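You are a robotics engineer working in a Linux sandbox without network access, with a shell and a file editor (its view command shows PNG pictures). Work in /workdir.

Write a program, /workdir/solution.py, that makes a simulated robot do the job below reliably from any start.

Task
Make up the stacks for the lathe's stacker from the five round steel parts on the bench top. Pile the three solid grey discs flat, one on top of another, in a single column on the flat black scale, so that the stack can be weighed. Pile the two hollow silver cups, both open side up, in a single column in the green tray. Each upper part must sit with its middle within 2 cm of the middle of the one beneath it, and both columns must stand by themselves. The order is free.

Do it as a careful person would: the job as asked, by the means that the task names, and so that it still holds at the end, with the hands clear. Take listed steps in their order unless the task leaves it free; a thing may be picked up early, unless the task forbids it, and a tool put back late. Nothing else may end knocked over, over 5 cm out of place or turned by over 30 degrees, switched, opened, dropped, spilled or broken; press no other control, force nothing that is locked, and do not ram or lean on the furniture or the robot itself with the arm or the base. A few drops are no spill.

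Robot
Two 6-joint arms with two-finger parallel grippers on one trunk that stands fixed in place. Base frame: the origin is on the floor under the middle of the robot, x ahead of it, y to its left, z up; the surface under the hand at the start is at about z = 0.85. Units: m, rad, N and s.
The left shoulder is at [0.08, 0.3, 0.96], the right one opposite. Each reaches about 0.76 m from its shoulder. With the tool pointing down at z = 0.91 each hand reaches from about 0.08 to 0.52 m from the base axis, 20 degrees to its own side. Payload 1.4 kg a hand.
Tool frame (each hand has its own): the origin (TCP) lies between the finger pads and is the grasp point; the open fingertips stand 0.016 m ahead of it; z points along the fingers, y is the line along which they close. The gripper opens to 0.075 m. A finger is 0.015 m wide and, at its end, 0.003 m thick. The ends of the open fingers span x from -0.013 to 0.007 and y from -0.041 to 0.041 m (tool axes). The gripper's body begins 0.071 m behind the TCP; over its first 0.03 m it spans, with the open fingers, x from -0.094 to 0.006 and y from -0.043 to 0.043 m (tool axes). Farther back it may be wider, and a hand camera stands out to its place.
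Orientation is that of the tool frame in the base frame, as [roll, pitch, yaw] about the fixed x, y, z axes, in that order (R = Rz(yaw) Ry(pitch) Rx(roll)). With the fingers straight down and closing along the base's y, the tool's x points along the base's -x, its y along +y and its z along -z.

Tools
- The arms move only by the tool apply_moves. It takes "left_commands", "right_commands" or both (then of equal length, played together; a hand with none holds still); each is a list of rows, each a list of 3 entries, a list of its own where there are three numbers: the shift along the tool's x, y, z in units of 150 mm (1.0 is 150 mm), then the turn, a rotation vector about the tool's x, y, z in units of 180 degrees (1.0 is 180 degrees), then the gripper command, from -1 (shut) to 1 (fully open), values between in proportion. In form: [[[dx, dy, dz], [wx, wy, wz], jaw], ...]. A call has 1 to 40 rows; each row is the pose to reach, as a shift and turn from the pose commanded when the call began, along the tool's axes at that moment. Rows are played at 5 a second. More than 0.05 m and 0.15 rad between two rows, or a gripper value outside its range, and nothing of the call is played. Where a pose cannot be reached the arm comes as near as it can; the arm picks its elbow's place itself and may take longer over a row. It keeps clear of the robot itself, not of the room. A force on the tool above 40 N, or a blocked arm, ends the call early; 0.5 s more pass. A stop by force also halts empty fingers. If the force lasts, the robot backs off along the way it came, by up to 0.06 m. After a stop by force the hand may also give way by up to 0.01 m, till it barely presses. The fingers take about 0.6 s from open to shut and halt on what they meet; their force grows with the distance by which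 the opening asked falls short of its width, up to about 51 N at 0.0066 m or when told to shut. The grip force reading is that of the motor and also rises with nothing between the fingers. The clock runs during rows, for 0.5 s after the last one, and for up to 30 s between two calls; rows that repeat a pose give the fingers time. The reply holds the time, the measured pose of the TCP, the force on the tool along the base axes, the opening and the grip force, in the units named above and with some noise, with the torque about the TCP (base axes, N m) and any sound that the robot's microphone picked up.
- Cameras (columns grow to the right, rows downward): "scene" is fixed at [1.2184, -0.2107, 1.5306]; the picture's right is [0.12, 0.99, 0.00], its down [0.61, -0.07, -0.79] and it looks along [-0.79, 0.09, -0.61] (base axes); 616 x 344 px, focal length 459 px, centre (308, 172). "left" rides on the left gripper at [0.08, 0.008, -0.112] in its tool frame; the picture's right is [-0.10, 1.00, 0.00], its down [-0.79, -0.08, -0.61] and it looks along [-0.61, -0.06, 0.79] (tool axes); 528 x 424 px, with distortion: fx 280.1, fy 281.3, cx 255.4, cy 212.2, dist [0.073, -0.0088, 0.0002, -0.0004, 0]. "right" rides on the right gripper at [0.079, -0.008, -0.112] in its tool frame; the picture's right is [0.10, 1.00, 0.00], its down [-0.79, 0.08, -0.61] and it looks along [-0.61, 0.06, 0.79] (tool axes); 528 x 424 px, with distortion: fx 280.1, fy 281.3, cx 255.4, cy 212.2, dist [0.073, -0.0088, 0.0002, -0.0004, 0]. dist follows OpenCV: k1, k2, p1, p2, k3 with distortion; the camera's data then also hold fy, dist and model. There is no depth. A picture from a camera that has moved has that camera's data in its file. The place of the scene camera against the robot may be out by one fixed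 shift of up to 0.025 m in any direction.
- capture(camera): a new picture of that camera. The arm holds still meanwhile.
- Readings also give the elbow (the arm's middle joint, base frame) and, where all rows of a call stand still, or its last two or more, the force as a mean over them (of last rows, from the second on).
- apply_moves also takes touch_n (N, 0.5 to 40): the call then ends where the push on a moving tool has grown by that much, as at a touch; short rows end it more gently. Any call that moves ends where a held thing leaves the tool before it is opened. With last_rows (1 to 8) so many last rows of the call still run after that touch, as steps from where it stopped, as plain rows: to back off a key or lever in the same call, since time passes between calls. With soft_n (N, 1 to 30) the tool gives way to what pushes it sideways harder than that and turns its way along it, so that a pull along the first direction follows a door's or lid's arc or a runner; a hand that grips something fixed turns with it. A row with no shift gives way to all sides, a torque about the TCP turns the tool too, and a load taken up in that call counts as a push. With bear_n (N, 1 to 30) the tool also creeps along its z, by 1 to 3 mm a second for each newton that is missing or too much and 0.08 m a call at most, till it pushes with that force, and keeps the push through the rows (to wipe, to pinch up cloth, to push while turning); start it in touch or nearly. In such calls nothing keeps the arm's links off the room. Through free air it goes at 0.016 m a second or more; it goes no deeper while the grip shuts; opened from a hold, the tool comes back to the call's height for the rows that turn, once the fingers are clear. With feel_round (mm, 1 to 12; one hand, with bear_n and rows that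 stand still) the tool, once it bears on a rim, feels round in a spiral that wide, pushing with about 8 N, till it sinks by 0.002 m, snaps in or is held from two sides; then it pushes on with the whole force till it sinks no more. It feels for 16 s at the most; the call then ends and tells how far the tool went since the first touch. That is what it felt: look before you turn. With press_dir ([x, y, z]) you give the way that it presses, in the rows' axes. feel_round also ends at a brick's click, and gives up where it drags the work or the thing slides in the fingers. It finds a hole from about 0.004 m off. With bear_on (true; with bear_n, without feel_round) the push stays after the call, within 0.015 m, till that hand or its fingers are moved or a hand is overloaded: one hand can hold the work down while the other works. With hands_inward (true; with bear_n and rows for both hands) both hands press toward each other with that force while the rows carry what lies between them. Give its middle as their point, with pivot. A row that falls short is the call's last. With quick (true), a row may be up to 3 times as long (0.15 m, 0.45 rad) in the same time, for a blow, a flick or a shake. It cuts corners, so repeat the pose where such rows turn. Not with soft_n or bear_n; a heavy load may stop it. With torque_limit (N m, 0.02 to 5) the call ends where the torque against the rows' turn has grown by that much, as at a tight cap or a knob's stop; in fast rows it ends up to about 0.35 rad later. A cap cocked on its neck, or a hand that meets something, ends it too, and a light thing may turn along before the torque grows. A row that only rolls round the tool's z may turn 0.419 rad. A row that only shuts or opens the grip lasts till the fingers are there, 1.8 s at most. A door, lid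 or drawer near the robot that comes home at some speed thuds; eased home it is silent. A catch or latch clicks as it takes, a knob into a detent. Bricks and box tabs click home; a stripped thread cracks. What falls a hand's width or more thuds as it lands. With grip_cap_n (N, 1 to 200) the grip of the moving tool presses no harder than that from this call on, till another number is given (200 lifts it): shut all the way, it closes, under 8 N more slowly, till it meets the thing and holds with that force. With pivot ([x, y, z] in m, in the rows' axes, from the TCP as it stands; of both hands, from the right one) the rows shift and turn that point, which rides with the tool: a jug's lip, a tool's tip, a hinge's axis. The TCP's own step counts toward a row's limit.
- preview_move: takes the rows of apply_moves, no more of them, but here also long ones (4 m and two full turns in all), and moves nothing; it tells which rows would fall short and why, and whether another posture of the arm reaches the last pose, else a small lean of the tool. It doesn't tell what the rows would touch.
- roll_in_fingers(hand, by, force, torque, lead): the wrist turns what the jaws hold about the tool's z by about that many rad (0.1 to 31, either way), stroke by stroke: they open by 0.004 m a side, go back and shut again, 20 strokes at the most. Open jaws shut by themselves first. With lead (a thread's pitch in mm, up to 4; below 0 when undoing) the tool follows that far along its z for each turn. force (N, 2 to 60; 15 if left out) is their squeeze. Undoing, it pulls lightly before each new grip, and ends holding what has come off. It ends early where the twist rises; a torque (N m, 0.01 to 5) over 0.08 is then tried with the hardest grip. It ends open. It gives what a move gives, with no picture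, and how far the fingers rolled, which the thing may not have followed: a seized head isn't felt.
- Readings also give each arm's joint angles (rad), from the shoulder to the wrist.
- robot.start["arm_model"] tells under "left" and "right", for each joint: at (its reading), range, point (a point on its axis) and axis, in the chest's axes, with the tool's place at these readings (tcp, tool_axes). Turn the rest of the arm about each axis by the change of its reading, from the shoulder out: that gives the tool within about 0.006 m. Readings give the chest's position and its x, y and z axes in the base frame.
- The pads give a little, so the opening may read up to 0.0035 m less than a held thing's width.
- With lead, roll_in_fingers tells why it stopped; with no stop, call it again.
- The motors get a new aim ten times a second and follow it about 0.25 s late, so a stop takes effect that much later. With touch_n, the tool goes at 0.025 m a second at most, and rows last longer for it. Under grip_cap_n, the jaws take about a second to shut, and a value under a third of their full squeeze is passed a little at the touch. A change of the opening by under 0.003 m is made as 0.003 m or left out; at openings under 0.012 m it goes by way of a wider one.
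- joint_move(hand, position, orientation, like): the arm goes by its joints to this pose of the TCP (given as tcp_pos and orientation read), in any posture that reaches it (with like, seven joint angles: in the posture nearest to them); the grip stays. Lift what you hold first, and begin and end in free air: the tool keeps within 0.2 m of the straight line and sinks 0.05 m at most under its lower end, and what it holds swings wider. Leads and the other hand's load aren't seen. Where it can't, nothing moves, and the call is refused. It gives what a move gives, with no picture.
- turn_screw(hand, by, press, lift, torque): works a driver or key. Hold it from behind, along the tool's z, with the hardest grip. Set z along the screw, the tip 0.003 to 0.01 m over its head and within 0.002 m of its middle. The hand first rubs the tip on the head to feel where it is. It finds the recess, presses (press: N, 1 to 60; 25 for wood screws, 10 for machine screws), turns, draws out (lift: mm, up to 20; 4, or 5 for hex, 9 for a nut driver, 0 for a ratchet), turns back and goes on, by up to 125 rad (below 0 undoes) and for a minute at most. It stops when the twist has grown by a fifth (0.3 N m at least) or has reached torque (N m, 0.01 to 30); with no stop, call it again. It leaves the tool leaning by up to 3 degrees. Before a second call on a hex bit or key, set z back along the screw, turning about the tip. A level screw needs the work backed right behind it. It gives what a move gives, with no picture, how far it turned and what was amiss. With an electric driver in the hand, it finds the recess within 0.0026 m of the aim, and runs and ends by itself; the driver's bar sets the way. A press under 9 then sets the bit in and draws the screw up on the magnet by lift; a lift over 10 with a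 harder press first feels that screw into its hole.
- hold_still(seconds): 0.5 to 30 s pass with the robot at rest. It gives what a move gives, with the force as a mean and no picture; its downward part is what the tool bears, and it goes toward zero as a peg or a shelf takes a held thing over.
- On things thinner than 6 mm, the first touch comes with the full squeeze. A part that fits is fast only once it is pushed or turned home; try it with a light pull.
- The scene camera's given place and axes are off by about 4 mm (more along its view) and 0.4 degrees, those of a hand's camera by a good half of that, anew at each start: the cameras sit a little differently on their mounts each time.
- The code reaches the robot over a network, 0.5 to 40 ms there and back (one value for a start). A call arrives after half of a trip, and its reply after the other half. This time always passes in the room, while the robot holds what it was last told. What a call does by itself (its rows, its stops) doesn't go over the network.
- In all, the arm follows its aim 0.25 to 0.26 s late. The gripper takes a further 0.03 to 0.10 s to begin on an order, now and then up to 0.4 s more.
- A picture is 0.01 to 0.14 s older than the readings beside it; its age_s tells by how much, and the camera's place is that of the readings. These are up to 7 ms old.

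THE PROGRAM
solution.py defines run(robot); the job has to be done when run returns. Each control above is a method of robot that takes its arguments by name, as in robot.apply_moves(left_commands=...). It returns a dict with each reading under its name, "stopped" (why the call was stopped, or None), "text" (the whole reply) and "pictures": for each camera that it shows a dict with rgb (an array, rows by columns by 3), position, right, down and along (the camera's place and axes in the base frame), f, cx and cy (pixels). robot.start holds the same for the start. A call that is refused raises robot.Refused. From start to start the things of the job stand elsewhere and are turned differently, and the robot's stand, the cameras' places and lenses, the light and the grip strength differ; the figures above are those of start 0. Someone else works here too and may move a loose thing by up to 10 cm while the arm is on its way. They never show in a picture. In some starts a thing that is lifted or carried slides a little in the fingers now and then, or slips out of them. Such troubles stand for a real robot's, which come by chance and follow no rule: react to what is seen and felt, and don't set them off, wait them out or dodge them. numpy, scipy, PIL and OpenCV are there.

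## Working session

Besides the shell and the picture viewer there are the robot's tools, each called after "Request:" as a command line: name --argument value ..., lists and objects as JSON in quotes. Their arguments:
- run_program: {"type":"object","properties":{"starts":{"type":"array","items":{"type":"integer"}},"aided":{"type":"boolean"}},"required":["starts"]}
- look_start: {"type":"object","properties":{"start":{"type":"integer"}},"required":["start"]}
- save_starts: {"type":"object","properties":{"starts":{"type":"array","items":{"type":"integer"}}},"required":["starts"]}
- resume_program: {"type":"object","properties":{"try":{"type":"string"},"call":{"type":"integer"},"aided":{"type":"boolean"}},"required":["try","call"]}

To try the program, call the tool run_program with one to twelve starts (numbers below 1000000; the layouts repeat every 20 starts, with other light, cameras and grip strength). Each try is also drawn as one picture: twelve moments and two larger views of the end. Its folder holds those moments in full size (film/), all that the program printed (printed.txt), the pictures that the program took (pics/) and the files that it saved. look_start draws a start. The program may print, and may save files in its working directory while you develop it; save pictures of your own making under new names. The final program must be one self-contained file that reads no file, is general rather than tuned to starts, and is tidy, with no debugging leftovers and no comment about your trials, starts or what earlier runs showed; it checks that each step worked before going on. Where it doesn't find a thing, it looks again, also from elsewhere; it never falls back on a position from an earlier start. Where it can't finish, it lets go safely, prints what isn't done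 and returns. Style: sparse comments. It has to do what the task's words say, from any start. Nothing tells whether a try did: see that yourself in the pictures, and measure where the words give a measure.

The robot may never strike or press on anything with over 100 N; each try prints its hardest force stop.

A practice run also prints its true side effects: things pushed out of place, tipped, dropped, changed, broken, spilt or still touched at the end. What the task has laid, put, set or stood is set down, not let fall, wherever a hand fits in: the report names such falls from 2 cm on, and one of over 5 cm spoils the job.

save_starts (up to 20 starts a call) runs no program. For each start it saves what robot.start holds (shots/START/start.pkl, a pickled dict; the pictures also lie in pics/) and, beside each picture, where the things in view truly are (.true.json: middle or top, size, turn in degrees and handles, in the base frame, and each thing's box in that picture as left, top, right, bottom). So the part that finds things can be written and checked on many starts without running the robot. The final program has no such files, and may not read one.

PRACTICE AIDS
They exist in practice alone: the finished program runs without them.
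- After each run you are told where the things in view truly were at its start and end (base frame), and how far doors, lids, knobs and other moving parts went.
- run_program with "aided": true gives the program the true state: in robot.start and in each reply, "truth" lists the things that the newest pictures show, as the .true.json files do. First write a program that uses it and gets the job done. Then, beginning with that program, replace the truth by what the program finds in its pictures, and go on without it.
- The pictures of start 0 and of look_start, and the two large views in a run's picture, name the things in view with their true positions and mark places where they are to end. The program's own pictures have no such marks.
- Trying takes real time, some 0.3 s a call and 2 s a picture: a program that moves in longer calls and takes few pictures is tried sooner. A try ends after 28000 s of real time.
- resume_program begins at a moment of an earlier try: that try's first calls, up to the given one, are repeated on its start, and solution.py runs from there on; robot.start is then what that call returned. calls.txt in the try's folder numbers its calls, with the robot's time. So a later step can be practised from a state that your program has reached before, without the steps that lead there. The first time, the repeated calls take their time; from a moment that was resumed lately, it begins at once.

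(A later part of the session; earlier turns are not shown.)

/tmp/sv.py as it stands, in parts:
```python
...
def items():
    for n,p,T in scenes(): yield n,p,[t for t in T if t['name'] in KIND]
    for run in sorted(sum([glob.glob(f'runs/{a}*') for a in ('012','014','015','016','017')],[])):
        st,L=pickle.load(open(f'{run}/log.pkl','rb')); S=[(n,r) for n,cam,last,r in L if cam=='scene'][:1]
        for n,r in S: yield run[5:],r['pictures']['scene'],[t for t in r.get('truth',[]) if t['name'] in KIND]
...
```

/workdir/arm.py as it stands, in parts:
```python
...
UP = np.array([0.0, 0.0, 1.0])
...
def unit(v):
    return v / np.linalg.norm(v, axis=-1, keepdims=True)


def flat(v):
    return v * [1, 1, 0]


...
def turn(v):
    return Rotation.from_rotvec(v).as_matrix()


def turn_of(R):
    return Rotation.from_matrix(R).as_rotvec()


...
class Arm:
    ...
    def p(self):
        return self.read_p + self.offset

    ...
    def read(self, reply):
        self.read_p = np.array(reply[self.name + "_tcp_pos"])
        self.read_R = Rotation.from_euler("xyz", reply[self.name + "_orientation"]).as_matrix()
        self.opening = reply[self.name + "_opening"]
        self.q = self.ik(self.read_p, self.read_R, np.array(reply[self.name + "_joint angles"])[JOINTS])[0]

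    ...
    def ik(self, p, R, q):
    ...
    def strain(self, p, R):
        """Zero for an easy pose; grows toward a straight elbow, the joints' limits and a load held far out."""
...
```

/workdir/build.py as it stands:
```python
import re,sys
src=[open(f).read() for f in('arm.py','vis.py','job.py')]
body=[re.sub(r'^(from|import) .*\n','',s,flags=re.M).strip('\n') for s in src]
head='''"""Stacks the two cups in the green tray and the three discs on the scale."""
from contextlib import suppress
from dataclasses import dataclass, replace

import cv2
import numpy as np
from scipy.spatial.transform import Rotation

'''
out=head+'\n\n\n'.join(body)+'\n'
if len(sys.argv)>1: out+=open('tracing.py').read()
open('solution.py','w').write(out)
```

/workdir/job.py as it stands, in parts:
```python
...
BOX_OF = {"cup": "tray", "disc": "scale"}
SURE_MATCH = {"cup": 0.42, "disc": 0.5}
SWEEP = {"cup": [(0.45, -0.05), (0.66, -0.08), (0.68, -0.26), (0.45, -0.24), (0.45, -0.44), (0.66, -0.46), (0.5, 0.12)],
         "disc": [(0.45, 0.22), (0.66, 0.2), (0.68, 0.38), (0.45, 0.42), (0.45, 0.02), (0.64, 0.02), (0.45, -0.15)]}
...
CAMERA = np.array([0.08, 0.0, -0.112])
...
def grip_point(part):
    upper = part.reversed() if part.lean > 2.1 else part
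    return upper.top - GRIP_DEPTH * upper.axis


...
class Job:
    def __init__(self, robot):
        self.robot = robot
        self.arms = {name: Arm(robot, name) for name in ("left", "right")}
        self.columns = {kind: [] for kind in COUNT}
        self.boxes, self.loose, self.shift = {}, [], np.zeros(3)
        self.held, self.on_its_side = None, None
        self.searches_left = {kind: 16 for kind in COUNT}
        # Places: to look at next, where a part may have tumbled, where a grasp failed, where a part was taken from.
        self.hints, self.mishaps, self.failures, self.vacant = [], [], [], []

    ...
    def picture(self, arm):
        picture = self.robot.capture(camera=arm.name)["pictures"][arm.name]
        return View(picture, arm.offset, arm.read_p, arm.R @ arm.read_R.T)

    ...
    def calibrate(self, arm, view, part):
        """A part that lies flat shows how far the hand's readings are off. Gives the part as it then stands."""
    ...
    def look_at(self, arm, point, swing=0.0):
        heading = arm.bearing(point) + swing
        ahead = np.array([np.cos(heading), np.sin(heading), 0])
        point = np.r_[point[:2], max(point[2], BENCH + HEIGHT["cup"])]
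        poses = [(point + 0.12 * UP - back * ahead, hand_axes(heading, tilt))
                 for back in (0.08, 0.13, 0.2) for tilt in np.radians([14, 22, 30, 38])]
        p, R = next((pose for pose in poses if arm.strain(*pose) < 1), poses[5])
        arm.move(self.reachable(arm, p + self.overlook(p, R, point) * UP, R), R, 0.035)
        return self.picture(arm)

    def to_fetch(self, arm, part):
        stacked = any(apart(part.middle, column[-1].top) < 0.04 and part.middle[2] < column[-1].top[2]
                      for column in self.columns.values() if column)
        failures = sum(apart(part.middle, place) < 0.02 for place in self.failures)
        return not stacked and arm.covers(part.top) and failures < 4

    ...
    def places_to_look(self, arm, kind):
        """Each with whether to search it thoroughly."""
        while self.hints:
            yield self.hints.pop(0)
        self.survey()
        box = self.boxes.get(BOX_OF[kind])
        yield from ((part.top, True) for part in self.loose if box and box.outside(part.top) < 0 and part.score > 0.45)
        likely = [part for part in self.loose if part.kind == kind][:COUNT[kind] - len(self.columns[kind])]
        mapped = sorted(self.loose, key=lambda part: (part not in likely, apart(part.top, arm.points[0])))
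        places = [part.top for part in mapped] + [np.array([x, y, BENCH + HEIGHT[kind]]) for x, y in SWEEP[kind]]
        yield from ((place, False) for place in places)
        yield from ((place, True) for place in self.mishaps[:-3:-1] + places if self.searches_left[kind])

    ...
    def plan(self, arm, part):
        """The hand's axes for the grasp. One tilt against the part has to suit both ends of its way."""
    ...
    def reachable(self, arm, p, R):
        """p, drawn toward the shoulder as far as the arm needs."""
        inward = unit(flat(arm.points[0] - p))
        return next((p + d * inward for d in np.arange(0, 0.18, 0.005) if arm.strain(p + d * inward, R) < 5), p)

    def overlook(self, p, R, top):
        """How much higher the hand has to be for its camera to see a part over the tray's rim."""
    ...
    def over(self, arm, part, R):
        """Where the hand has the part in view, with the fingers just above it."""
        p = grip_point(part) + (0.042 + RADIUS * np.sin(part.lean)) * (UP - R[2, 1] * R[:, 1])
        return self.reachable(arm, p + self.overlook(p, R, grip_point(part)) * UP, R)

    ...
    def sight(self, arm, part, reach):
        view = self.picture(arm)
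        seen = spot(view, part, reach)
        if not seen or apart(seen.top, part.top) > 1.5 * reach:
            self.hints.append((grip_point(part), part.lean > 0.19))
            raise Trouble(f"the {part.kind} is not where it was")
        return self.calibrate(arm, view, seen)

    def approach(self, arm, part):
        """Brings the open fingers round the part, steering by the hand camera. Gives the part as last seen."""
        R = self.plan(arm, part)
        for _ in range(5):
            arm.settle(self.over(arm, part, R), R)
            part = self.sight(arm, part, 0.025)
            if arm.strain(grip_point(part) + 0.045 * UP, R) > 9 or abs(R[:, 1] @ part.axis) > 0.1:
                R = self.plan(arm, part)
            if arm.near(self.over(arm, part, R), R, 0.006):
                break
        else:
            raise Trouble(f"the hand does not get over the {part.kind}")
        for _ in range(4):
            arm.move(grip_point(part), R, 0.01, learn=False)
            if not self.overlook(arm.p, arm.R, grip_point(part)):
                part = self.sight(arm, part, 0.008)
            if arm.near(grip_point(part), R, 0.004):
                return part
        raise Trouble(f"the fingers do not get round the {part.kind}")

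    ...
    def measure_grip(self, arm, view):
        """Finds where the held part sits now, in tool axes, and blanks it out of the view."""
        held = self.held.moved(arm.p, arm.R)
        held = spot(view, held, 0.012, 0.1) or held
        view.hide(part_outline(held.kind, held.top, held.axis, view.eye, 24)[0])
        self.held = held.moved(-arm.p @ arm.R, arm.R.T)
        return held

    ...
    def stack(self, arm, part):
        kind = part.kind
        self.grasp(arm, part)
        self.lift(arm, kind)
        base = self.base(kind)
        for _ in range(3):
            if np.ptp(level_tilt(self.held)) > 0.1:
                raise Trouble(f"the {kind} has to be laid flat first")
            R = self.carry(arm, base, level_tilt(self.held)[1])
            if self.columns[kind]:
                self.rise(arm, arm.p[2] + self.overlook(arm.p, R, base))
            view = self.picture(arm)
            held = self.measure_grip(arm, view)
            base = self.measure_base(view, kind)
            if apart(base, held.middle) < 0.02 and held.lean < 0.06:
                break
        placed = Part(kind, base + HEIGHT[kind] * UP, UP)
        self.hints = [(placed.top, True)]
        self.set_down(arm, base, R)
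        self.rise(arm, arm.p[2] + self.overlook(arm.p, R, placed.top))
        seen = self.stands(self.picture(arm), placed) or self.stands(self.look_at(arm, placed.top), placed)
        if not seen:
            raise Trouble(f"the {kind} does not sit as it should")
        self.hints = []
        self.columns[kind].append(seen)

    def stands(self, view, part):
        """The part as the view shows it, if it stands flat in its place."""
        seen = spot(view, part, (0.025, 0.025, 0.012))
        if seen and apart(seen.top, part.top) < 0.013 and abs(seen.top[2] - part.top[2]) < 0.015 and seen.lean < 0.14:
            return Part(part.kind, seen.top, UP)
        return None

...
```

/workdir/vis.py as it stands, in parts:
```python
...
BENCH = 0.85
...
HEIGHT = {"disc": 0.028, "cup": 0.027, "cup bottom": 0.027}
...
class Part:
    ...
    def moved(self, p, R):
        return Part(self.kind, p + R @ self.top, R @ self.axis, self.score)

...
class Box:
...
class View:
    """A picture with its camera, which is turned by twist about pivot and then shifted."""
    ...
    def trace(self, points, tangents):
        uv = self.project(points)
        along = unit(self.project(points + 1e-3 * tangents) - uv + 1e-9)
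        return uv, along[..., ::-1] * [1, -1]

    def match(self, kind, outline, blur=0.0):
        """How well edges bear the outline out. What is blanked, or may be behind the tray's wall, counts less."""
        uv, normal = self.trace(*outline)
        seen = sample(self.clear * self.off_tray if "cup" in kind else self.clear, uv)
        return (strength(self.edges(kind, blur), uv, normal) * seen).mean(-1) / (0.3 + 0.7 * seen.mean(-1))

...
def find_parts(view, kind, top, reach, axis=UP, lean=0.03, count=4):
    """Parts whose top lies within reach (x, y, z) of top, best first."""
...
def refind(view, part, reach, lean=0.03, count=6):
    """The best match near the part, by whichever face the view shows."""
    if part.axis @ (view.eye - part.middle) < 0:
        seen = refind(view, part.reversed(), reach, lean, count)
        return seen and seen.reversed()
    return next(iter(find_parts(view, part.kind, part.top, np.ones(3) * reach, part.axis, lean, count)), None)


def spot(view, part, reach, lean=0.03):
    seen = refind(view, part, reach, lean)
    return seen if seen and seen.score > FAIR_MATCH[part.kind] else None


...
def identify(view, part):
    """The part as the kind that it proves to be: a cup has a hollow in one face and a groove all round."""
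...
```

```bash
cd /workdir; ls runs/025_start60/pics | grep png | sed -n 52,62p | tr '\n' ' '; python - <<'E'
import cv2,numpy as np,json
ims=[]
for n in (174,178,180,182,184,191,201,203,205):
    im=cv2.imread(f'runs/025_start60/pics/{n}_left.png')
    if im is None: im=np.zeros((424,528,3),np.uint8)
    else: j=json.load(open(f'runs/025_start60/pics/{n}_left.json')); print(n,j['position'],j['along'])
    cv2.putText(im,str(n),(5,25),0,.8,(0,255,255),2); ims.append(im)
cv2.imwrite('v/t.png',cv2.resize(np.vstack([np.hstack(ims[i:i+3]) for i in (0,3,6)]),None,fx=.8,fy=.8,interpolation=cv2.INTER_AREA))
E
```

```text
203_left.png 205_left.png 209_scene.png 211_left.png 213_left.png 215_left.png 217_left.png 220_left.png 222_left.png 224_left.png 226_left.png 174 [0.4576, 0.2407, 1.0538] [0.925, -0.2209, -0.3092]
178 [0.5502, 0.1951, 0.9355] [0.9598, -0.2792, -0.0311]
180 [0.5554, 0.1891, 0.9086] [0.9592, -0.2823, -0.0151]
182 [0.5541, 0.1915, 0.9002] [0.9599, -0.2796, -0.0221]
184 [0.5491, 0.1962, 0.9142] [0.9581, -0.2791, -0.0638]
191 [0.412, 0.0889, 1.0166] [0.8125, -0.5792, -0.0666]
201 [0.4184, 0.0839, 1.016] [0.8131, -0.5805, 0.0431]
203 [0.3462, 0.13, 1.1094] [0.7989, -0.5723, -0.1851]
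205 [0.3464, 0.1291, 1.1072] [0.7875, -0.5655, -0.2452]
```

View /workdir/v/t.png

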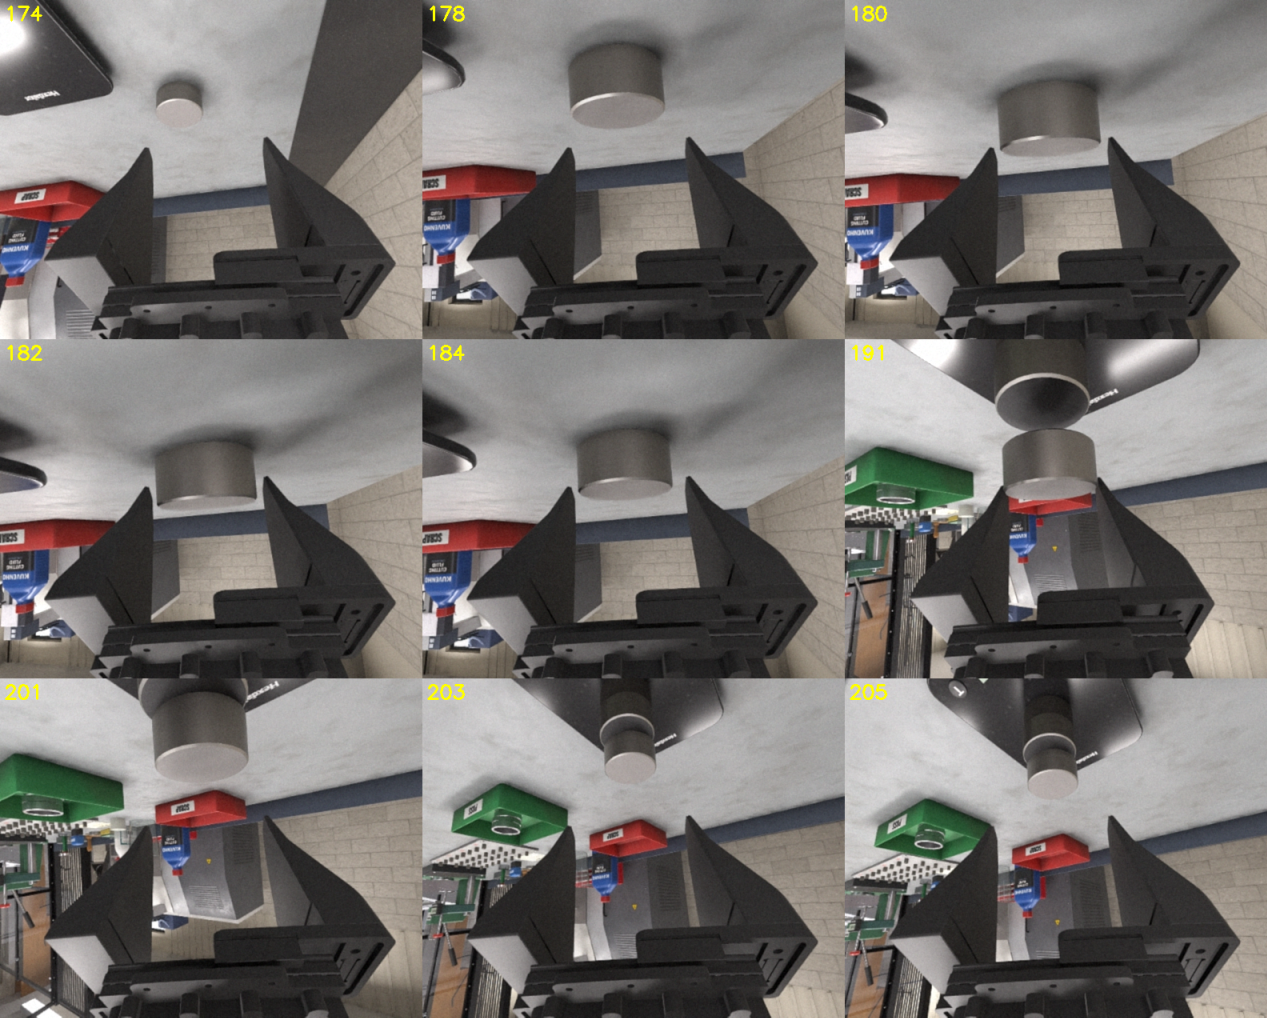

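```bash
cd /workdir; cat > solution.py <<'E'
import numpy as np
def run(robot):
    s=robot.start
    print({k:s[k] for k in ('time','left_tcp_pos','left_orientation','left_ft_force','left_opening','left_joint angles')})
    r=robot.capture(camera='left')
    print([(t['centre'],t['tilt']) for t in r['truth'] if t['name']=='steel billet'])
E
python - <<'E'
import cv2,json,numpy as np
from vis import *
def V(n):
    j=json.load(open(f'runs/025_start60/pics/{n}_left.json')); j['rgb']=cv2.imread(f'runs/025_start60/pics/{n}_left.png')[...,::-1]; return View(j)
for n,tops in ((178,[(.686,.155,.878)]),(180,[(.686,.155,.878)]),(182,[(.686,.155,.878)]),(184,[(.686,.155,.878)]),(191,[(.525,.01,.985),(.525,.01,.925)]),(201,[(.54,0,.955)])):
    v=V(n)
    for t in tops:
        P=find_parts(v,'disc',np.array(t),(.03,.03,.025),UP,.1,8)
        print(n,[(np.round(p.top,3).tolist(),np.round(p.axis,2).tolist(),round(p.score,2)) for p in P[:2]])
E
```

```text
178 [([0.688, 0.152, 0.896], [-0.07, 0.02, 1.0], 0.57)]
180 [([0.686, 0.152, 0.894], [-0.08, 0.01, 1.0], 0.5)]
182 [([0.687, 0.154, 0.9], [-0.03, -0.01, 1.0], 0.43)]
184 [([0.687, 0.156, 0.894], [-0.08, 0.01, 1.0], 0.51)]
191 [([0.531, 0.006, 0.996], [-0.06, 0.05, 1.0], 0.63), ([0.505, 0.03, 0.96], [0.04, -0.03, 1.0], 0.27)]
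191 [([0.528, 0.006, 0.943], [-0.06, 0.04, 1.0], 0.59)]
201 [([0.542, -0.002, 0.97], [-0.06, 0.05, 1.0], 0.57)]
```

Request:
resume_program --try "025_start60" --call 161 --aided true

```text
start 60: the program ran to its end; ended at 282 s after 1 calls; force stops 0; side effects: billet a9 is still touched; picture: runs/027_start60/film.png
truly, at the start (base frame, m): steel billet middle [0.572, 0.166, 0.864], turned -173.0 degrees; parts scale pan top [0.548, 0.02, 0.868], turned -90.0 degrees; steel billet middle [0.686, 0.159, 0.864], turned -104.0 degrees; steel billet middle [0.439, 0.261, 0.864], turned -125.0 degrees; turned bearing cup middle [0.499, -0.168, 0.863], turned 110.0 degrees; pass tray top [0.621, -0.403, 0.854], turned -91.0 degrees; turned bearing cup middle [0.673, -0.139, 0.863], turned 62.0 degrees; pass tray middle [0.621, -0.403, 0.877], turned -91.0 degrees; left bench drawer middle [0.582, -0.524, 0.713], slid to 0.0 (shut 0.0, open 0.38); parts scale middle [0.53, 0.02, 0.859], turned -90.0 degrees
truly, at the end (base frame, m): steel billet middle [0.53, 0.018, 0.882], turned -150.0 degrees; parts scale pan top [0.548, 0.02, 0.868], turned -90.0 degrees; steel billet middle [0.526, 0.019, 0.91], turned 170.0 degrees; steel billet middle [0.533, 0.017, 0.962], turned -124.0 degrees; turned bearing cup middle [0.61, -0.401, 0.867], turned 51.0 degrees; pass tray top [0.621, -0.403, 0.854], turned -91.0 degrees; turned bearing cup middle [0.609, -0.404, 0.894], turned 86.0 degrees; parts scale middle [0.53, 0.02, 0.859], turned -90.0 degrees; parts scale tare button middle [0.444, -0.035, 0.869], slid to -0.0 (shut 0.0, open 0.002); pass tray middle [0.621, -0.403, 0.877], turned -91.0 degrees
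truly, parts that move: left bench drawer slides from 0 (shut) to 380 (open) mm: 0 at the start, 0 to 0 on the way, 0 at the end; parts scale tare button slides from 0 (shut) to 2 (open) mm: -0 at the start, -0 to -0 on the way, -0 at the end
{'time': 281.6, 'left_tcp_pos': [0.5242, 0.0094, 1.0025], 'left_orientation': [-3.123, 0.846, 2.599], 'left_ft_force': [0.0, -0.1, -8.8], 'left_opening': 0.0592, 'left_joint angles': [0.555, 0.492, 0.0, 1.311, 0.492, 1.56, 0.009]}
[([0.53, 0.018, 0.882], 0), ([0.526, 0.019, 0.91], 0), ([0.533, 0.017, 0.962], 1)]
```

Request:
resume_program --try "025_start60" --call 164 --aided true

```text
start 60: the program ran to its end; ended at 286 s after 1 calls; force stops 0; side effects: billet a9 is still touched; picture: runs/028_start60/film.png
truly, at the start (base frame, m): steel billet middle [0.572, 0.166, 0.864], turned -173.0 degrees; parts scale pan top [0.548, 0.02, 0.868], turned -90.0 degrees; steel billet middle [0.686, 0.159, 0.864], turned -104.0 degrees; steel billet middle [0.439, 0.261, 0.864], turned -125.0 degrees; turned bearing cup middle [0.499, -0.168, 0.863], turned 110.0 degrees; pass tray top [0.621, -0.403, 0.854], turned -91.0 degrees; turned bearing cup middle [0.673, -0.139, 0.863], turned 62.0 degrees; pass tray middle [0.621, -0.403, 0.877], turned -91.0 degrees; left bench drawer middle [0.582, -0.524, 0.713], slid to 0.0 (shut 0.0, open 0.38); parts scale middle [0.53, 0.02, 0.859], turned -90.0 degrees
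truly, at the end (base frame, m): steel billet middle [0.53, 0.018, 0.882], turned -150.0 degrees; parts scale pan top [0.548, 0.02, 0.868], turned -90.0 degrees; steel billet middle [0.526, 0.019, 0.91], turned 170.0 degrees; steel billet middle [0.543, 0.01, 0.938], turned -124.0 degrees; turned bearing cup middle [0.61, -0.401, 0.867], turned 51.0 degrees; pass tray top [0.621, -0.403, 0.854], turned -91.0 degrees; turned bearing cup middle [0.609, -0.404, 0.894], turned 86.0 degrees; parts scale middle [0.53, 0.02, 0.859], turned -90.0 degrees; parts scale tare button middle [0.444, -0.035, 0.869], slid to -0.0 (shut 0.0, open 0.002); pass tray middle [0.621, -0.403, 0.877], turned -91.0 degrees
truly, parts that move: left bench drawer slides from 0 (shut) to 380 (open) mm: 0 at the start, 0 to 0 on the way, 0 at the end; parts scale tare button slides from 0 (shut) to 2 (open) mm: -0 at the start, -0 to -0 on the way, -0 at the end
{'time': 286.4, 'left_tcp_pos': [0.5331, 0.0026, 0.9769], 'left_orientation': [-3.122, 0.892, 2.594], 'left_ft_force': [3.2, -2.0, 0.2], 'left_opening': 0.0592, 'left_joint angles': [0.557, 0.51, 0.0, 1.415, 0.325, 1.56, 0.005]}
[([0.53, 0.018, 0.882], 0), ([0.526, 0.019, 0.91], 0), ([0.543, 0.01, 0.938], 0)]
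```

Request:
resume_program --try "025_start60" --call 165 --aided true

```text
start 60: the program ran to its end; ended at 289 s after 1 calls; force stops 0; side effects: billet a9 is still touched; picture: runs/029_start60/film.png
truly, at the start (base frame, m): steel billet middle [0.572, 0.166, 0.864], turned -173.0 degrees; parts scale pan top [0.548, 0.02, 0.868], turned -90.0 degrees; steel billet middle [0.686, 0.159, 0.864], turned -104.0 degrees; steel billet middle [0.439, 0.261, 0.864], turned -125.0 degrees; turned bearing cup middle [0.499, -0.168, 0.863], turned 110.0 degrees; pass tray top [0.621, -0.403, 0.854], turned -91.0 degrees; turned bearing cup middle [0.673, -0.139, 0.863], turned 62.0 degrees; pass tray middle [0.621, -0.403, 0.877], turned -91.0 degrees; left bench drawer middle [0.582, -0.524, 0.713], slid to 0.0 (shut 0.0, open 0.38); parts scale middle [0.53, 0.02, 0.859], turned -90.0 degrees
truly, at the end (base frame, m): steel billet middle [0.53, 0.018, 0.882], turned -150.0 degrees; parts scale pan top [0.548, 0.02, 0.868], turned -90.0 degrees; steel billet middle [0.526, 0.019, 0.91], turned 170.0 degrees; steel billet middle [0.543, 0.01, 0.938], turned -124.0 degrees; turned bearing cup middle [0.61, -0.401, 0.867], turned 51.0 degrees; pass tray top [0.621, -0.403, 0.854], turned -91.0 degrees; turned bearing cup middle [0.609, -0.404, 0.894], turned 86.0 degrees; parts scale middle [0.53, 0.02, 0.859], turned -90.0 degrees; parts scale tare button middle [0.444, -0.035, 0.869], slid to -0.0 (shut 0.0, open 0.002); pass tray middle [0.621, -0.403, 0.877], turned -91.0 degrees
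truly, parts that move: left bench drawer slides from 0 (shut) to 380 (open) mm: 0 at the start, 0 to 0 on the way, 0 at the end; parts scale tare button slides from 0 (shut) to 2 (open) mm: -0 at the start, -0 to -0 on the way, -0 at the end
{'time': 288.8, 'left_tcp_pos': [0.5325, 0.0023, 0.9741], 'left_orientation': [-3.119, 0.89, 2.597], 'left_ft_force': [-2.7, 1.4, 2.4], 'left_opening': 0.0592, 'left_joint angles': [0.557, 0.51, 0.0, 1.424, 0.316, 1.557, 0.009]}
[([0.53, 0.018, 0.882], 0), ([0.526, 0.019, 0.91], 0), ([0.543, 0.01, 0.938], 0)]
```

```bash
cd /workdir; python build.py
```

```text
(no output)
```

```bash
cd /workdir; cat > /tmp/o60.py <<'E'
import sys; sys.path.insert(0,'/workdir')
import cv2,json,pickle
from job import *
class Rb: Refused=Exception
rb=Rb(); rb.start=pickle.load(open('shots/0/start.pkl','rb')); J=Job(rb); arm=J.arms['left']
J.boxes={'scale':Box('scale',np.array([.528,.007,BENCH]),np.pi),'tray':Box('tray',np.array([.62,-.41,BENCH]),np.pi/2)}
J.columns['cup']=[Part('cup',np.array([.61,-.4,z]),UP) for z in (.88,.907)]
J.columns['disc']=[Part('disc',np.array([.526,.007,z]),UP) for z in (.899,.926)]
arm.offset=np.array([0,0,-.016]); arm.twist=turn([0,np.radians(4.5),0])
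def V(n):
    j=json.load(open(f'runs/025_start60/pics/{n}_left.json')); j['rgb']=cv2.imread(f'runs/025_start60/pics/{n}_left.png')[...,::-1]
    A=np.array([j['right'],j['down'],j['along']]).T; C=np.array([[-0.10,1.00,0.00],[-0.79,-0.08,-0.61],[-0.61,-0.06,0.79]]).T
    R=turn(turn_of(A@np.linalg.inv(C))); arm.read_R=R; arm.read_p=np.array(j['position'])-R@[.08,.008,-.112]
    arm.q=arm.ik(arm.read_p,R,[0.5,0.5,1.2,0.9,1.57,0])[0]
    return View(j,arm.offset,arm.read_p,arm.R@arm.read_R.T)
pt=np.array([.526,.007,.954])
for n in (201,203,205):
    v=V(n); print(n,arm.p.round(3),arm.q.round(2),[(p.top.round(3).tolist(),round(p.score,2),round(p.lean,2),J.to_fetch(arm,p)) for p in find_parts(v,'disc',pt,(.11,.11,.03),UP,.06,10)[:2]])
arm.play=lambda c: None; J.picture=lambda a: None
mv=arm.move
def move(p,R,*a,**k):
    g,ok=arm.ik(p-arm.offset,R@arm.twist.T,arm.q); print('  move',p.round(3),round(arm.strain(p,R),1),g.round(2),ok)
arm.move=move
for sw in (0,.8,-.8): J.look_at(arm,pt,sw)
part=Part('disc',np.array([.542,-.002,.954]),UP); R=J.plan(arm,part); print(np.degrees(np.arctan2(-R[2,0],-R[2,2]))); move(J.over(arm,part,R),R)
E
python /tmp/o60.py; cat runs/025_start60/calls.txt | sed -n 170,215p | tr '\n' ';'
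```

```text
201 [0.531 0.004 1.001] [0.56 0.44 1.4  0.34 1.56 0.01] [([0.539, -0.0, 0.953], 0.57, np.float64(0.0), True), ([0.474, -0.044, 0.97], 0.24, np.float64(0.04), True)]
203 [0.456 0.052 1.063] [0.55 0.3  1.2  0.91 1.56 0.01] [([0.521, 0.011, 0.923], 0.49, np.float64(0.02), False)]
205 [0.454 0.052 1.053] [0.56 0.35 1.15 0.97 1.56 0.01] [([0.539, -0.001, 0.947], 0.49, np.float64(0.02), True), ([0.44, 0.005, 0.925], 0.21, np.float64(0.04), True)]
  move [0.458 0.05  1.074] 0.4 [ 0.56  0.52  0.78  1.24  1.57 -0.  ] True
  move [ 0.4   -0.024  1.074] inf [0.87 0.47 3.02 4.23 2.08 0.91] False
  move [0.499 0.134 1.074] inf [ 0.25  0.47  3.02  4.23  1.05 -0.91] False
38.0
  move [ 0.542 -0.002  0.993] 0.0 [ 0.56  0.71  0.87  0.81  1.57 -0.  ] True
170 295.2 s capture;171 298.8 s apply_moves;172 298.8 s capture;173 300.7 s apply_moves;174 300.8 s capture;175 305.5 s apply_moves;176 306.3 s joint_move;177 306.4 s capture;178 309.6 s apply_moves;179 309.6 s capture;180 313.2 s apply_moves;181 313.2 s capture;182 316.4 s apply_moves;183 316.4 s capture;184 320.4 s apply_moves;185 320.4 s capture;186 325.2 s apply_moves;187 325.2 s capture;188 328.6 s apply_moves;189 328.6 s capture;190 332.0 s apply_moves;191 332.0 s capture;192 336.6 s apply_moves;193 336.6 s capture;194 341.4 s apply_moves;195 341.4 s capture;196 348.4 s apply_moves;197 348.4 s capture;198 382.4 s apply_moves;199 382.4 s capture;200 387.4 s apply_moves;201 387.4 s capture;202 394.7 s apply_moves;203 394.8 s capture;204 425.8 s apply_moves;205 425.8 s capture;206 430.9 s apply_moves;207 430.9 s capture;208 438.3 s apply_moves;209 438.3 s capture;210 466.6 s apply_moves;211 466.6 s capture;212 471.3 s apply_moves;213 471.3 s capture;214 478.3 s apply_moves;215 478.4 s capture;
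```

```bash
cd /workdir; cat > solution.py <<'E'
def run(robot):
    s=robot.start
    print({k:s[k] for k in ('time','left_tcp_pos','left_orientation','left_ft_force','left_joint angles')})
E
```

```text
(no output)
```

Request:
resume_program --try "025_start60" --call 162 --aided true

```text
start 60: the program ran to its end; ended at 284 s after 0 calls; force stops 0; side effects: billet a9 is still touched; picture: runs/030_start60/film.png
truly, at the start (base frame, m): steel billet middle [0.572, 0.166, 0.864], turned -173.0 degrees; parts scale pan top [0.548, 0.02, 0.868], turned -90.0 degrees; steel billet middle [0.686, 0.159, 0.864], turned -104.0 degrees; steel billet middle [0.439, 0.261, 0.864], turned -125.0 degrees; turned bearing cup middle [0.499, -0.168, 0.863], turned 110.0 degrees; pass tray top [0.621, -0.403, 0.854], turned -91.0 degrees; turned bearing cup middle [0.673, -0.139, 0.863], turned 62.0 degrees; pass tray middle [0.621, -0.403, 0.877], turned -91.0 degrees; left bench drawer middle [0.582, -0.524, 0.713], slid to 0.0 (shut 0.0, open 0.38); parts scale middle [0.53, 0.02, 0.859], turned -90.0 degrees
truly, at the end (base frame, m): steel billet middle [0.53, 0.018, 0.882], turned -150.0 degrees; parts scale pan top [0.548, 0.02, 0.868], turned -90.0 degrees; steel billet middle [0.526, 0.019, 0.91], turned 170.0 degrees; steel billet middle [0.535, 0.015, 0.947], turned -124.0 degrees; turned bearing cup middle [0.61, -0.401, 0.867], turned 51.0 degrees; pass tray top [0.621, -0.403, 0.854], turned -91.0 degrees; turned bearing cup middle [0.609, -0.404, 0.894], turned 86.0 degrees; parts scale middle [0.53, 0.02, 0.859], turned -90.0 degrees; parts scale tare button middle [0.444, -0.035, 0.869], slid to -0.0 (shut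 0.0, open 0.002); pass tray middle [0.621, -0.403, 0.877], turned -91.0 degrees
truly, parts that move: left bench drawer slides from 0 (shut) to 380 (open) mm: 0 at the start, 0 to 0 on the way, 0 at the end; parts scale tare button slides from 0 (shut) to 2 (open) mm: -0 at the start, -0 to -0 on the way, -0 at the end
{'time': 283.5, 'left_tcp_pos': [0.5264, 0.0073, 0.9859], 'left_orientation': [-3.122, 0.859, 2.595], 'left_ft_force': [-0.2, -0.3, -3.7], 'left_joint angles': [0.557, 0.497, 0.0, 1.377, 0.41, 1.559, 0.007]}
```

Request:
resume_program --try "025_start60" --call 163 --aided true

```text
start 60: the program ran to its end; ended at 285 s after 0 calls; force stops 0; side effects: billet a9 is still touched; picture: runs/031_start60/film.png
truly, at the start (base frame, m): steel billet middle [0.572, 0.166, 0.864], turned -173.0 degrees; parts scale pan top [0.548, 0.02, 0.868], turned -90.0 degrees; steel billet middle [0.686, 0.159, 0.864], turned -104.0 degrees; steel billet middle [0.439, 0.261, 0.864], turned -125.0 degrees; turned bearing cup middle [0.499, -0.168, 0.863], turned 110.0 degrees; pass tray top [0.621, -0.403, 0.854], turned -91.0 degrees; turned bearing cup middle [0.673, -0.139, 0.863], turned 62.0 degrees; pass tray middle [0.621, -0.403, 0.877], turned -91.0 degrees; left bench drawer middle [0.582, -0.524, 0.713], slid to 0.0 (shut 0.0, open 0.38); parts scale middle [0.53, 0.02, 0.859], turned -90.0 degrees
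truly, at the end (base frame, m): steel billet middle [0.53, 0.018, 0.882], turned -150.0 degrees; parts scale pan top [0.548, 0.02, 0.868], turned -90.0 degrees; steel billet middle [0.526, 0.019, 0.91], turned 170.0 degrees; steel billet middle [0.535, 0.015, 0.938], turned -124.0 degrees; turned bearing cup middle [0.61, -0.401, 0.867], turned 51.0 degrees; pass tray top [0.621, -0.403, 0.854], turned -91.0 degrees; turned bearing cup middle [0.609, -0.404, 0.894], turned 86.0 degrees; parts scale middle [0.53, 0.02, 0.859], turned -90.0 degrees; parts scale tare button middle [0.444, -0.035, 0.869], slid to -0.0 (shut 0.0, open 0.002); pass tray middle [0.621, -0.403, 0.877], turned -91.0 degrees
truly, parts that move: left bench drawer slides from 0 (shut) to 380 (open) mm: 0 at the start, 0 to 0 on the way, 0 at the end; parts scale tare button slides from 0 (shut) to 2 (open) mm: -0 at the start, -0 to -0 on the way, -0 at the end
{'time': 284.7, 'left_tcp_pos': [0.5268, 0.0073, 0.9769], 'left_orientation': [-3.124, 0.852, 2.592], 'left_ft_force': [-5.4, 2.9, -6.2], 'left_joint angles': [0.557, 0.506, 0.0, 1.395, 0.389, 1.559, 0.005]}
```

```bash
cd /workdir; python build.py; python - <<'E'
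import glob,re,numpy as np
rows=[]
for f in sorted(glob.glob('runs/0*/trace.txt')):
    if int(f[5:8])<16: continue
    L=open(f).read().split('\n')
    M=lambda l:re.match(r'     mv (.) \[(.*?)\] err \[(.*?)\] rot (\d+) load (\S+)',l)
    tilt=0
    for i,l in enumerate(L):
        m=re.search(r'carried to .* tilt (-?\d+)',l)
        if m: tilt=int(m[1])
        m=M(l)
        if m and m[5]=='0.0' and M(L[i-1]) and float(M(L[i-1])[5])>2 and M(L[i+1]) and M(L[i+1])[5]=='-1.3':
            a=M(L[i-1]); g=np.array(eval(a[2])); e=np.array(eval(a[3])); j=i+1
            while M(L[j+1]) and float(M(L[j+1])[5])<0: j+=1
            b=M(L[j]); end=np.array(eval(b[2]))+np.array(eval(b[3]))/1000
            sh=np.array([.08,.3 if a[1]=='l' else -.3]); o=(g[:2]-sh)/np.linalg.norm(g[:2]-sh)
            rows.append((a[1]=='l',tilt,e[2],e[:2]@o,(end-g)[2]*1000+3,(end-g)[:2]@o*1000,np.linalg.norm((end-g)[:2])*1000))
R=np.array(rows)
for h in (0,1):
    for lo,hi in ((-90,36),(36,90)):
        r=R[(R[:,0]==h)&(R[:,1]>=lo)&(R[:,1]<hi)]
        print('disc' if h else 'cup',lo,hi,len(r),'\n  ',*[f"{n} {np.percentile(r[:,k],[0,10,50,90,100]).round()}" for k,n in ((2,'ez'),(3,'eout'),(4,'zend-goal'),(5,'out'),(6,'miss'))])
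E
```

```text
cup -90 36 82 
   ez [-14.  -2.   1.  21.  52.] eout [-2. -1.  0.  6. 30.] zend-goal [-13.  -3.   1.  24.  54.] out [-11.  -3.  -0.   6.  33.] miss [ 0.  1.  2.  9. 33.]
cup 36 90 8 
   ez [-3. -2.  1.  7. 10.] eout [0. 0. 1. 3. 7.] zend-goal [-3. -3. -2.  5. 11.] out [-3. -3. -1.  3.  9.] miss [ 1.  1.  2.  5. 10.]
disc -90 36 59 
   ez [-3. -1.  1.  4.  8.] eout [-1. -1.  0.  2.  4.] zend-goal [-4. -4. -2.  3.  8.] out [-9. -5. -1.  1.  5.] miss [0. 0. 2. 5. 9.]
disc 36 90 7 
   ez [-1. -0.  1.  3.  3.] eout [-1. -1.  0.  0.  1.] zend-goal [-6. -6. -4. -3. -3.] out [-2. -2. -2. -2. -1.] miss [1. 2. 2. 3. 3.]
```

```bash
cd /workdir; cat > /tmp/o61.py <<'E'
exec(open('/tmp/o60.py').read().split("pt=np.array")[0])
r=lambda v:np.round(v,3).tolist()
arm.offset=np.array([0,0,-.010])
part=Part('disc',np.array([.683,.157,.878]),UP)
for n,reach in ((178,.025),(180,.008),(182,.008),(184,.008)):
    v=V(n); seen=spot(v,part,reach); wide=spot(v,part,.02); part=J.calibrate(arm,v,seen)
    print(n,r(seen.top),round(seen.lean,2),round(seen.score,2),'wide',r(wide.top),round(wide.score,2),'tcp',r(arm.p),'off',r(arm.offset),r(turn_of(arm.twist)),'err',r((grip_point(part)-arm.p)@arm.R))
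H=Part('disc',(part.top-arm.p)@arm.R*[1,0,1],unit(part.axis@arm.R*[1,0,1])); print('held',r(H.top))
v=V(191)
for d in ([0,0,0],[0,0,-.004],[0,0,-.008],[0,0,-.012],[.005,0,-.008],[-.005,0,-.008],[.008,0,0],[-.008,0,0]):
    h=Part('disc',H.top+d,H.axis).moved(arm.p,arm.R); out=[]
    for reach in (.012,.02):
        s=refind(v,h,reach,.1); out.append(s and (r((s.top-arm.p)@arm.R),round(s.score,2),round(s.lean,2)))
    print(d,out)
J.held=H; held=J.measure_grip(arm,v)
for z in (.912,.92,.926,.932,.94):
    J.columns['disc'][-1]=Part('disc',np.array([.522,.009,z]),UP); s=spot(v,J.columns['disc'][-1],(.035,.035,.008)); print(z,s and (r(s.top),round(s.score,2)),r(held.top))
E
python /tmp/o61.py
```

```text
178 [0.685, 0.153, 0.885] 0.0 0.57 wide [0.685, 0.153, 0.885] 0.57 tcp [0.682, 0.157, 0.909] off [0.0, 0.0, -0.017] [-0.001, 0.078, 0.002] err [0.022, -0.003, 0.026]
180 [0.685, 0.152, 0.877] 0.01 0.5 wide [0.685, 0.152, 0.877] 0.5 tcp [0.688, 0.151, 0.885] off [0.0, 0.0, -0.016] [0.0, 0.079, -0.001] err [0.01, 0.001, 0.005]
182 [0.681, 0.158, 0.885] 0.08 0.54 wide [0.713, 0.158, 0.899] 0.47 tcp [0.686, 0.153, 0.869] off [0.0, 0.0, -0.023] [-0.004, 0.039, 0.005] err [0.0, 0.004, -0.009]
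184 [0.682, 0.156, 0.888] 0.07 0.56 wide [0.682, 0.156, 0.888] 0.56 tcp [0.681, 0.158, 0.878] off [0.0, 0.0, -0.023] [-0.008, 0.006, 0.01] err [-0.007, -0.001, -0.004]
held [-0.009, -0.0, -0.006]
[0, 0, 0] [([-0.004, 0.005, -0.002], 0.25, np.float64(0.06)), ([0.0, 0.001, 0.01], 0.63, np.float64(0.07))]
[0, 0, -0.004] [([-0.012, 0.0, 0.003], 0.26, np.float64(0.07)), ([0.0, 0.001, 0.01], 0.63, np.float64(0.07))]
[0, 0, -0.008] [([-0.008, 0.003, 0.004], 0.3, np.float64(0.07)), ([0.0, 0.001, 0.01], 0.63, np.float64(0.07))]
[0, 0, -0.012] [([-0.011, 0.001, 0.004], 0.25, np.float64(0.07)), ([0.013, -0.004, -0.024], 0.26, np.float64(0.03))]
[0.005, 0, -0.008] [([0.013, -0.006, -0.016], 0.31, np.float64(0.11)), ([0.0, 0.001, 0.01], 0.63, np.float64(0.07))]
[-0.005, 0, -0.008] [([-0.012, 0.0, 0.003], 0.27, np.float64(0.08)), ([-0.019, -0.001, 0.014], 0.28, np.float64(0.07))]
[0.008, 0, 0] [([0.0, 0.001, 0.01], 0.63, np.float64(0.07)), ([0.0, 0.001, 0.01], 0.63, np.float64(0.07))]
[-0.008, 0, 0] [([-0.017, -0.002, 0.012], 0.28, np.float64(0.06)), ([0.0, 0.001, 0.01], 0.63, np.float64(0.07))]
0.912 ([0.528, 0.007, 0.92], 0.59) [0.525, 0.009, 0.99]
0.92 ([0.528, 0.007, 0.92], 0.59) [0.525, 0.009, 0.99]
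0.926 ([0.527, 0.007, 0.92], 0.58) [0.525, 0.009, 0.99]
0.932 ([0.527, 0.007, 0.92], 0.57) [0.525, 0.009, 0.99]
0.94 None [0.525, 0.009, 0.99]
```

```bash
cd /workdir; cat > /tmp/ph.py <<'E'
import sys; sys.path.insert(0,'/workdir')
import pickle,glob
from vis import *
out={'disc':[[],[]],'cup':[[],[]]}
for f in sorted(glob.glob('runs/01[69]*/log.pkl')+glob.glob('runs/02[26]*/log.pkl')):
    st,L=pickle.load(open(f,'rb')); done=[]
    for n,c,last,r in L:
        if c=='scene' or 'truth' not in r or last[c+'_opening']<.07: continue
        p=np.array(last[c+'_tcp_pos'])
        if p[2]<.985 or any(np.linalg.norm(p-q)<.04 for q in done): continue
        done.append(p); v=View(r['pictures'][c]); kind='disc' if c=='left' else 'cup'
        pt=flat(p)+.08*unit(flat(v.axes[:,2]))+.878*UP
        T=[np.array(t['centre']) for t in r['truth'] if t['name'] in('steel billet','turned bearing cup')]
        for P in find_parts(v,kind,pt,(.11,.11,.03),UP,.06,10):
            ray=unit(P.middle-v.eye); real=any(np.linalg.norm(np.cross(ray,t-v.eye))<.04 for t in T)
            out[kind][real].append(P.score)
            if not real and P.score>(.38 if kind=='disc' else .3): print(f[5:16],n,kind,P.top.round(2),round(P.score,2),identify(v,P).kind,flush=True)
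for k,(a,b) in out.items(): print(k,len(a),np.percentile(a,[50,90,99,100]).round(2),len(b),np.percentile(b,[5,10,25,50]).round(2))
E
timeout 570 python /tmp/ph.py
```

```text
016_start23 52 cup [ 0.6  -0.29  0.86] 0.33 cup
016_start23 52 cup [ 0.56 -0.29  0.9 ] 0.3 cup
016_start23 80 cup [ 0.59 -0.28  0.88] 0.32 cup
016_start23 397 disc [0.53 0.17 0.84] 0.41 cup
016_start23 581 cup [ 0.56 -0.31  0.92] 0.31 cup
016_start23 583 cup [ 0.54 -0.52  0.91] 0.34 cup
016_start27 39 cup [ 0.61 -0.48  0.85] 0.34 cup
016_start27 39 cup [ 0.55 -0.44  0.92] 0.32 cup
016_start27 52 cup [ 0.63 -0.48  0.85] 0.32 cup
016_start27 52 cup [ 0.57 -0.47  0.9 ] 0.31 cup
016_start27 56 cup [ 0.62 -0.49  0.85] 0.34 cup
016_start27 56 cup [ 0.58 -0.47  0.89] 0.33 cup
016_start27 87 cup [ 0.61 -0.49  0.86] 0.32 cup
016_start27 87 cup [ 0.56 -0.44  0.91] 0.3 cup
016_start27 95 cup [ 0.61 -0.49  0.84] 0.33 cup
016_start27 95 cup [ 0.58 -0.47  0.88] 0.32 cup
016_start27 99 cup [ 0.6  -0.57  0.87] 0.35 cup
016_start27 99 cup [ 0.55 -0.58  0.91] 0.34 disc
016_start27 107 cup [ 0.69 -0.68  0.86] 0.3 cup
016_start27 153 cup [ 0.55 -0.58  0.91] 0.34 cup
016_start27 253 disc [ 0.54 -0.02  0.91] 0.61 disc
016_start27 414 cup [ 0.59 -0.48  0.89] 0.33 cup
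016_start27 423 cup [ 0.39 -0.57  0.91] 0.32 cup
016_start27 423 cup [ 0.41 -0.59  0.84] 0.31 cup
016_start27 429 cup [ 0.56 -0.59  0.91] 0.33 cup
016_start27 733 disc [ 0.52 -0.19  0.9 ] 0.59 cup
016_start31 182 cup [ 0.54 -0.37  0.89] 0.31 cup
016_start31 223 cup [ 0.65 -0.28  0.85] 0.31 cup
016_start31 428 disc [0.59 0.17 0.89] 0.41 cup
016_start31 596 cup [ 0.55 -0.38  0.9 ] 0.34 cup
016_start31 743 disc [0.45 0.06 0.87] 0.38 cup
016_start33 29 cup [ 0.62 -0.23  0.9 ] 0.34 cup
016_start33 35 cup [ 0.66 -0.24  0.86] 0.35 cup
016_start33 35 cup [ 0.62 -0.24  0.89] 0.34 cup
016_start33 46 cup [ 0.71 -0.32  0.87] 0.31 disc
016_start33 66 cup [ 0.74 -0.31  0.85] 0.31 cup
016_start33 95 cup [ 0.73 -0.34  0.86] 0.3 cup
016_start33 120 cup [ 0.69 -0.24  0.85] 0.35 cup
016_start33 120 cup [ 0.65 -0.25  0.88] 0.33 cup
016_start33 137 cup [ 0.7  -0.25  0.85] 0.31 cup
016_start33 185 cup [ 0.64 -0.25  0.89] 0.32 cup
016_start33 434 cup [ 0.6  -0.27  0.91] 0.33 cup
016_start33 749 cup [ 0.67 -0.25  0.88] 0.3 cup
016_start33 751 cup [ 0.66 -0.26  0.9 ] 0.31 cup
016_start37 38 cup [ 0.69 -0.28  0.91] 0.32 cup
016_start37 368 cup [ 0.56 -0.37  0.91] 0.32 cup
016_start37 397 cup [ 0.59 -0.4   0.88] 0.34 cup
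016_start37 710 cup [ 0.63 -0.1   0.91] 0.32 cup
016_start37 840 disc [0.46 0.18 0.85] 0.45 cup
016_start38 151 cup [ 0.62 -0.24  0.86] 0.35 cup
016_start38 151 cup [ 0.57 -0.23  0.9 ] 0.34 cup
019_start33 43 cup [ 0.47 -0.41  0.91] 0.3 cup
019_start33 51 cup [ 0.6  -0.24  0.91] 0.3 cup
019_start33 71 cup [ 0.53 -0.44  0.89] 0.31 cup
019_start33 306 disc [0.45 0.12 0.85] 0.39 cup
022_start27 11 cup [ 0.57 -0.46  0.9 ] 0.32 cup
022_start27 30 cup [ 0.45 -0.37  0.86] 0.5 cup
022_start27 32 cup [ 0.44 -0.36  0.87] 0.37 cup
022_start27 32 cup [ 0.39 -0.45  0.91] 0.3 cup
022_start27 34 cup [ 0.44 -0.37  0.86] 0.5 cup
022_start27 68 cup [ 0.77 -0.28  0.9 ] 0.31 cup
022_start27 438 cup [ 0.55 -0.46  0.9 ] 0.3 cup
026_start60 56 cup [ 0.74 -0.34  0.86] 0.34 cup
026_start60 56 cup [ 0.78 -0.3   0.91] 0.33 cup
026_start60 56 cup [ 0.69 -0.33  0.9 ] 0.32 cup
026_start60 167 disc [0.55 0.05 0.85] 0.39 cup
disc 180 [0.25 0.33 0.48 0.61] 168 [0.24 0.27 0.33 0.45]
cup 328 [0.25 0.32 0.35 0.5 ] 196 [0.16 0.2  0.28 0.44]
```

```bash
cd /workdir; python - <<'E'
def sub(f,a,b,n=1):
    s=open(f).read(); assert s.count(a)==n,(f,a,s.count(a)); open(f,'w').write(s.replace(a,b))
sub('job.py','SURE_MATCH = {"cup": 0.42, "disc": 0.5}','SURE_MATCH = {"cup": 0.4, "disc": 0.46}')
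sub('job.py','''            if not self.overlook(arm.p, arm.R, grip_point(part)):
                part = self.sight(arm, part, 0.008)
''','''            edge_on = part.lean < 0.19 and unit(R @ CAMERA)[2] < 0.25
            if not edge_on and not self.overlook(arm.p, arm.R, grip_point(part)):
                part = self.sight(arm, part, 0.008)
''')
sub('job.py','held = spot(view, held, 0.012, 0.1) or held','held = spot(view, held, 0.012, 0.1) or spot(view, held, 0.024, 0.1) or held')
sub('job.py','self.on_its_side','self.next_part',4)
sub('job.py','''        seen = self.stands(self.picture(arm), placed) or self.stands(self.look_at(arm, placed.top), placed)
        if not seen:
''','''        view = self.picture(arm)
        seen = self.stands(view, placed) or self.stands(self.look_at(arm, placed.top), placed)
        if not seen:
            self.next_part = spot(view, placed, (0.035, 0.035, 0.008))
''')
sub('job.py','''        arm.move(self.reachable(arm, p + self.overlook(p, R, point) * UP, R), R, 0.035)
        return self.picture(arm)
''','''        p = self.reachable(arm, p + self.overlook(p, R, point) * UP, R)
        if abs(swing) > 0.15 and arm.strain(p, R) > 5:
            return self.look_at(arm, point, swing / 2)
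        arm.move(p, R, 0.035)
        return self.picture(arm)
''')
sub('job.py','''        places = [part.top for part in mapped] + [np.array([x, y, BENCH + HEIGHT[kind]]) for x, y in SWEEP[kind]]
''','''        places = [part.top for part in mapped] + [part.top + HEIGHT[kind] * UP for part in self.columns[kind][-1:]]
        places += [np.array([x, y, BENCH + HEIGHT[kind]]) for x, y in SWEEP[kind]]
''')
E
python build.py; awk 'length>120{print FILENAME": "FNR": "length}' solution.py; sed -n '/def find_loose/,/return None/p;/def stack(/,/def stands/p' job.py; python /tmp/o60.py | tail -5
```

```text
    def find_loose(self, arm, kind):
        part, self.next_part = self.next_part, None
        if part and part.kind == kind:
            self.look_at(arm, part.top)
            return part
        for place, thorough in self.places_to_look(arm, kind):
            part = arm.covers(place) and self.loose_near(arm, kind, place, thorough)
            if part and apart(part.middle, place) > 0.05:
                part = self.loose_near(arm, kind, grip_point(part), thorough)
            if part:
                return part
        return None
    def stack(self, arm, part):
        kind = part.kind
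        self.grasp(arm, part)
        self.lift(arm, kind)
        base = self.base(kind)
        for _ in range(3):
            if np.ptp(level_tilt(self.held)) > 0.1:
                raise Trouble(f"the {kind} has to be laid flat first")
            R = self.carry(arm, base, level_tilt(self.held)[1])
            if self.columns[kind]:
                self.rise(arm, arm.p[2] + self.overlook(arm.p, R, base))
            view = self.picture(arm)
            held = self.measure_grip(arm, view)
            base = self.measure_base(view, kind)
            if apart(base, held.middle) < 0.02 and held.lean < 0.06:
                break
        placed = Part(kind, base + HEIGHT[kind] * UP, UP)
        self.hints = [(placed.top, True)]
        self.set_down(arm, base, R)
        self.rise(arm, arm.p[2] + self.overlook(arm.p, R, placed.top))
        view = self.picture(arm)
        seen = self.stands(view, placed) or self.stands(self.look_at(arm, placed.top), placed)
        if not seen:
            self.next_part = spot(view, placed, (0.035, 0.035, 0.008))
            raise Trouble(f"the {kind} does not sit as it should")
        self.hints = []
        self.columns[kind].append(seen)

    def stands(self, view, part):
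  move [0.458 0.05  1.074] 0.4 [ 0.56  0.52  0.78  1.24  1.57 -0.  ] True
  move [0.447 0.02  1.074] 0.0 [0.71 0.43 0.96 1.08 1.93 0.43] True
  move [0.48  0.073 1.074] 0.0 [ 0.41  0.43  0.96  1.08  1.21 -0.43] True
38.0
  move [ 0.542 -0.002  0.993] 0.0 [ 0.56  0.71  0.87  0.81  1.57 -0.  ] True
```

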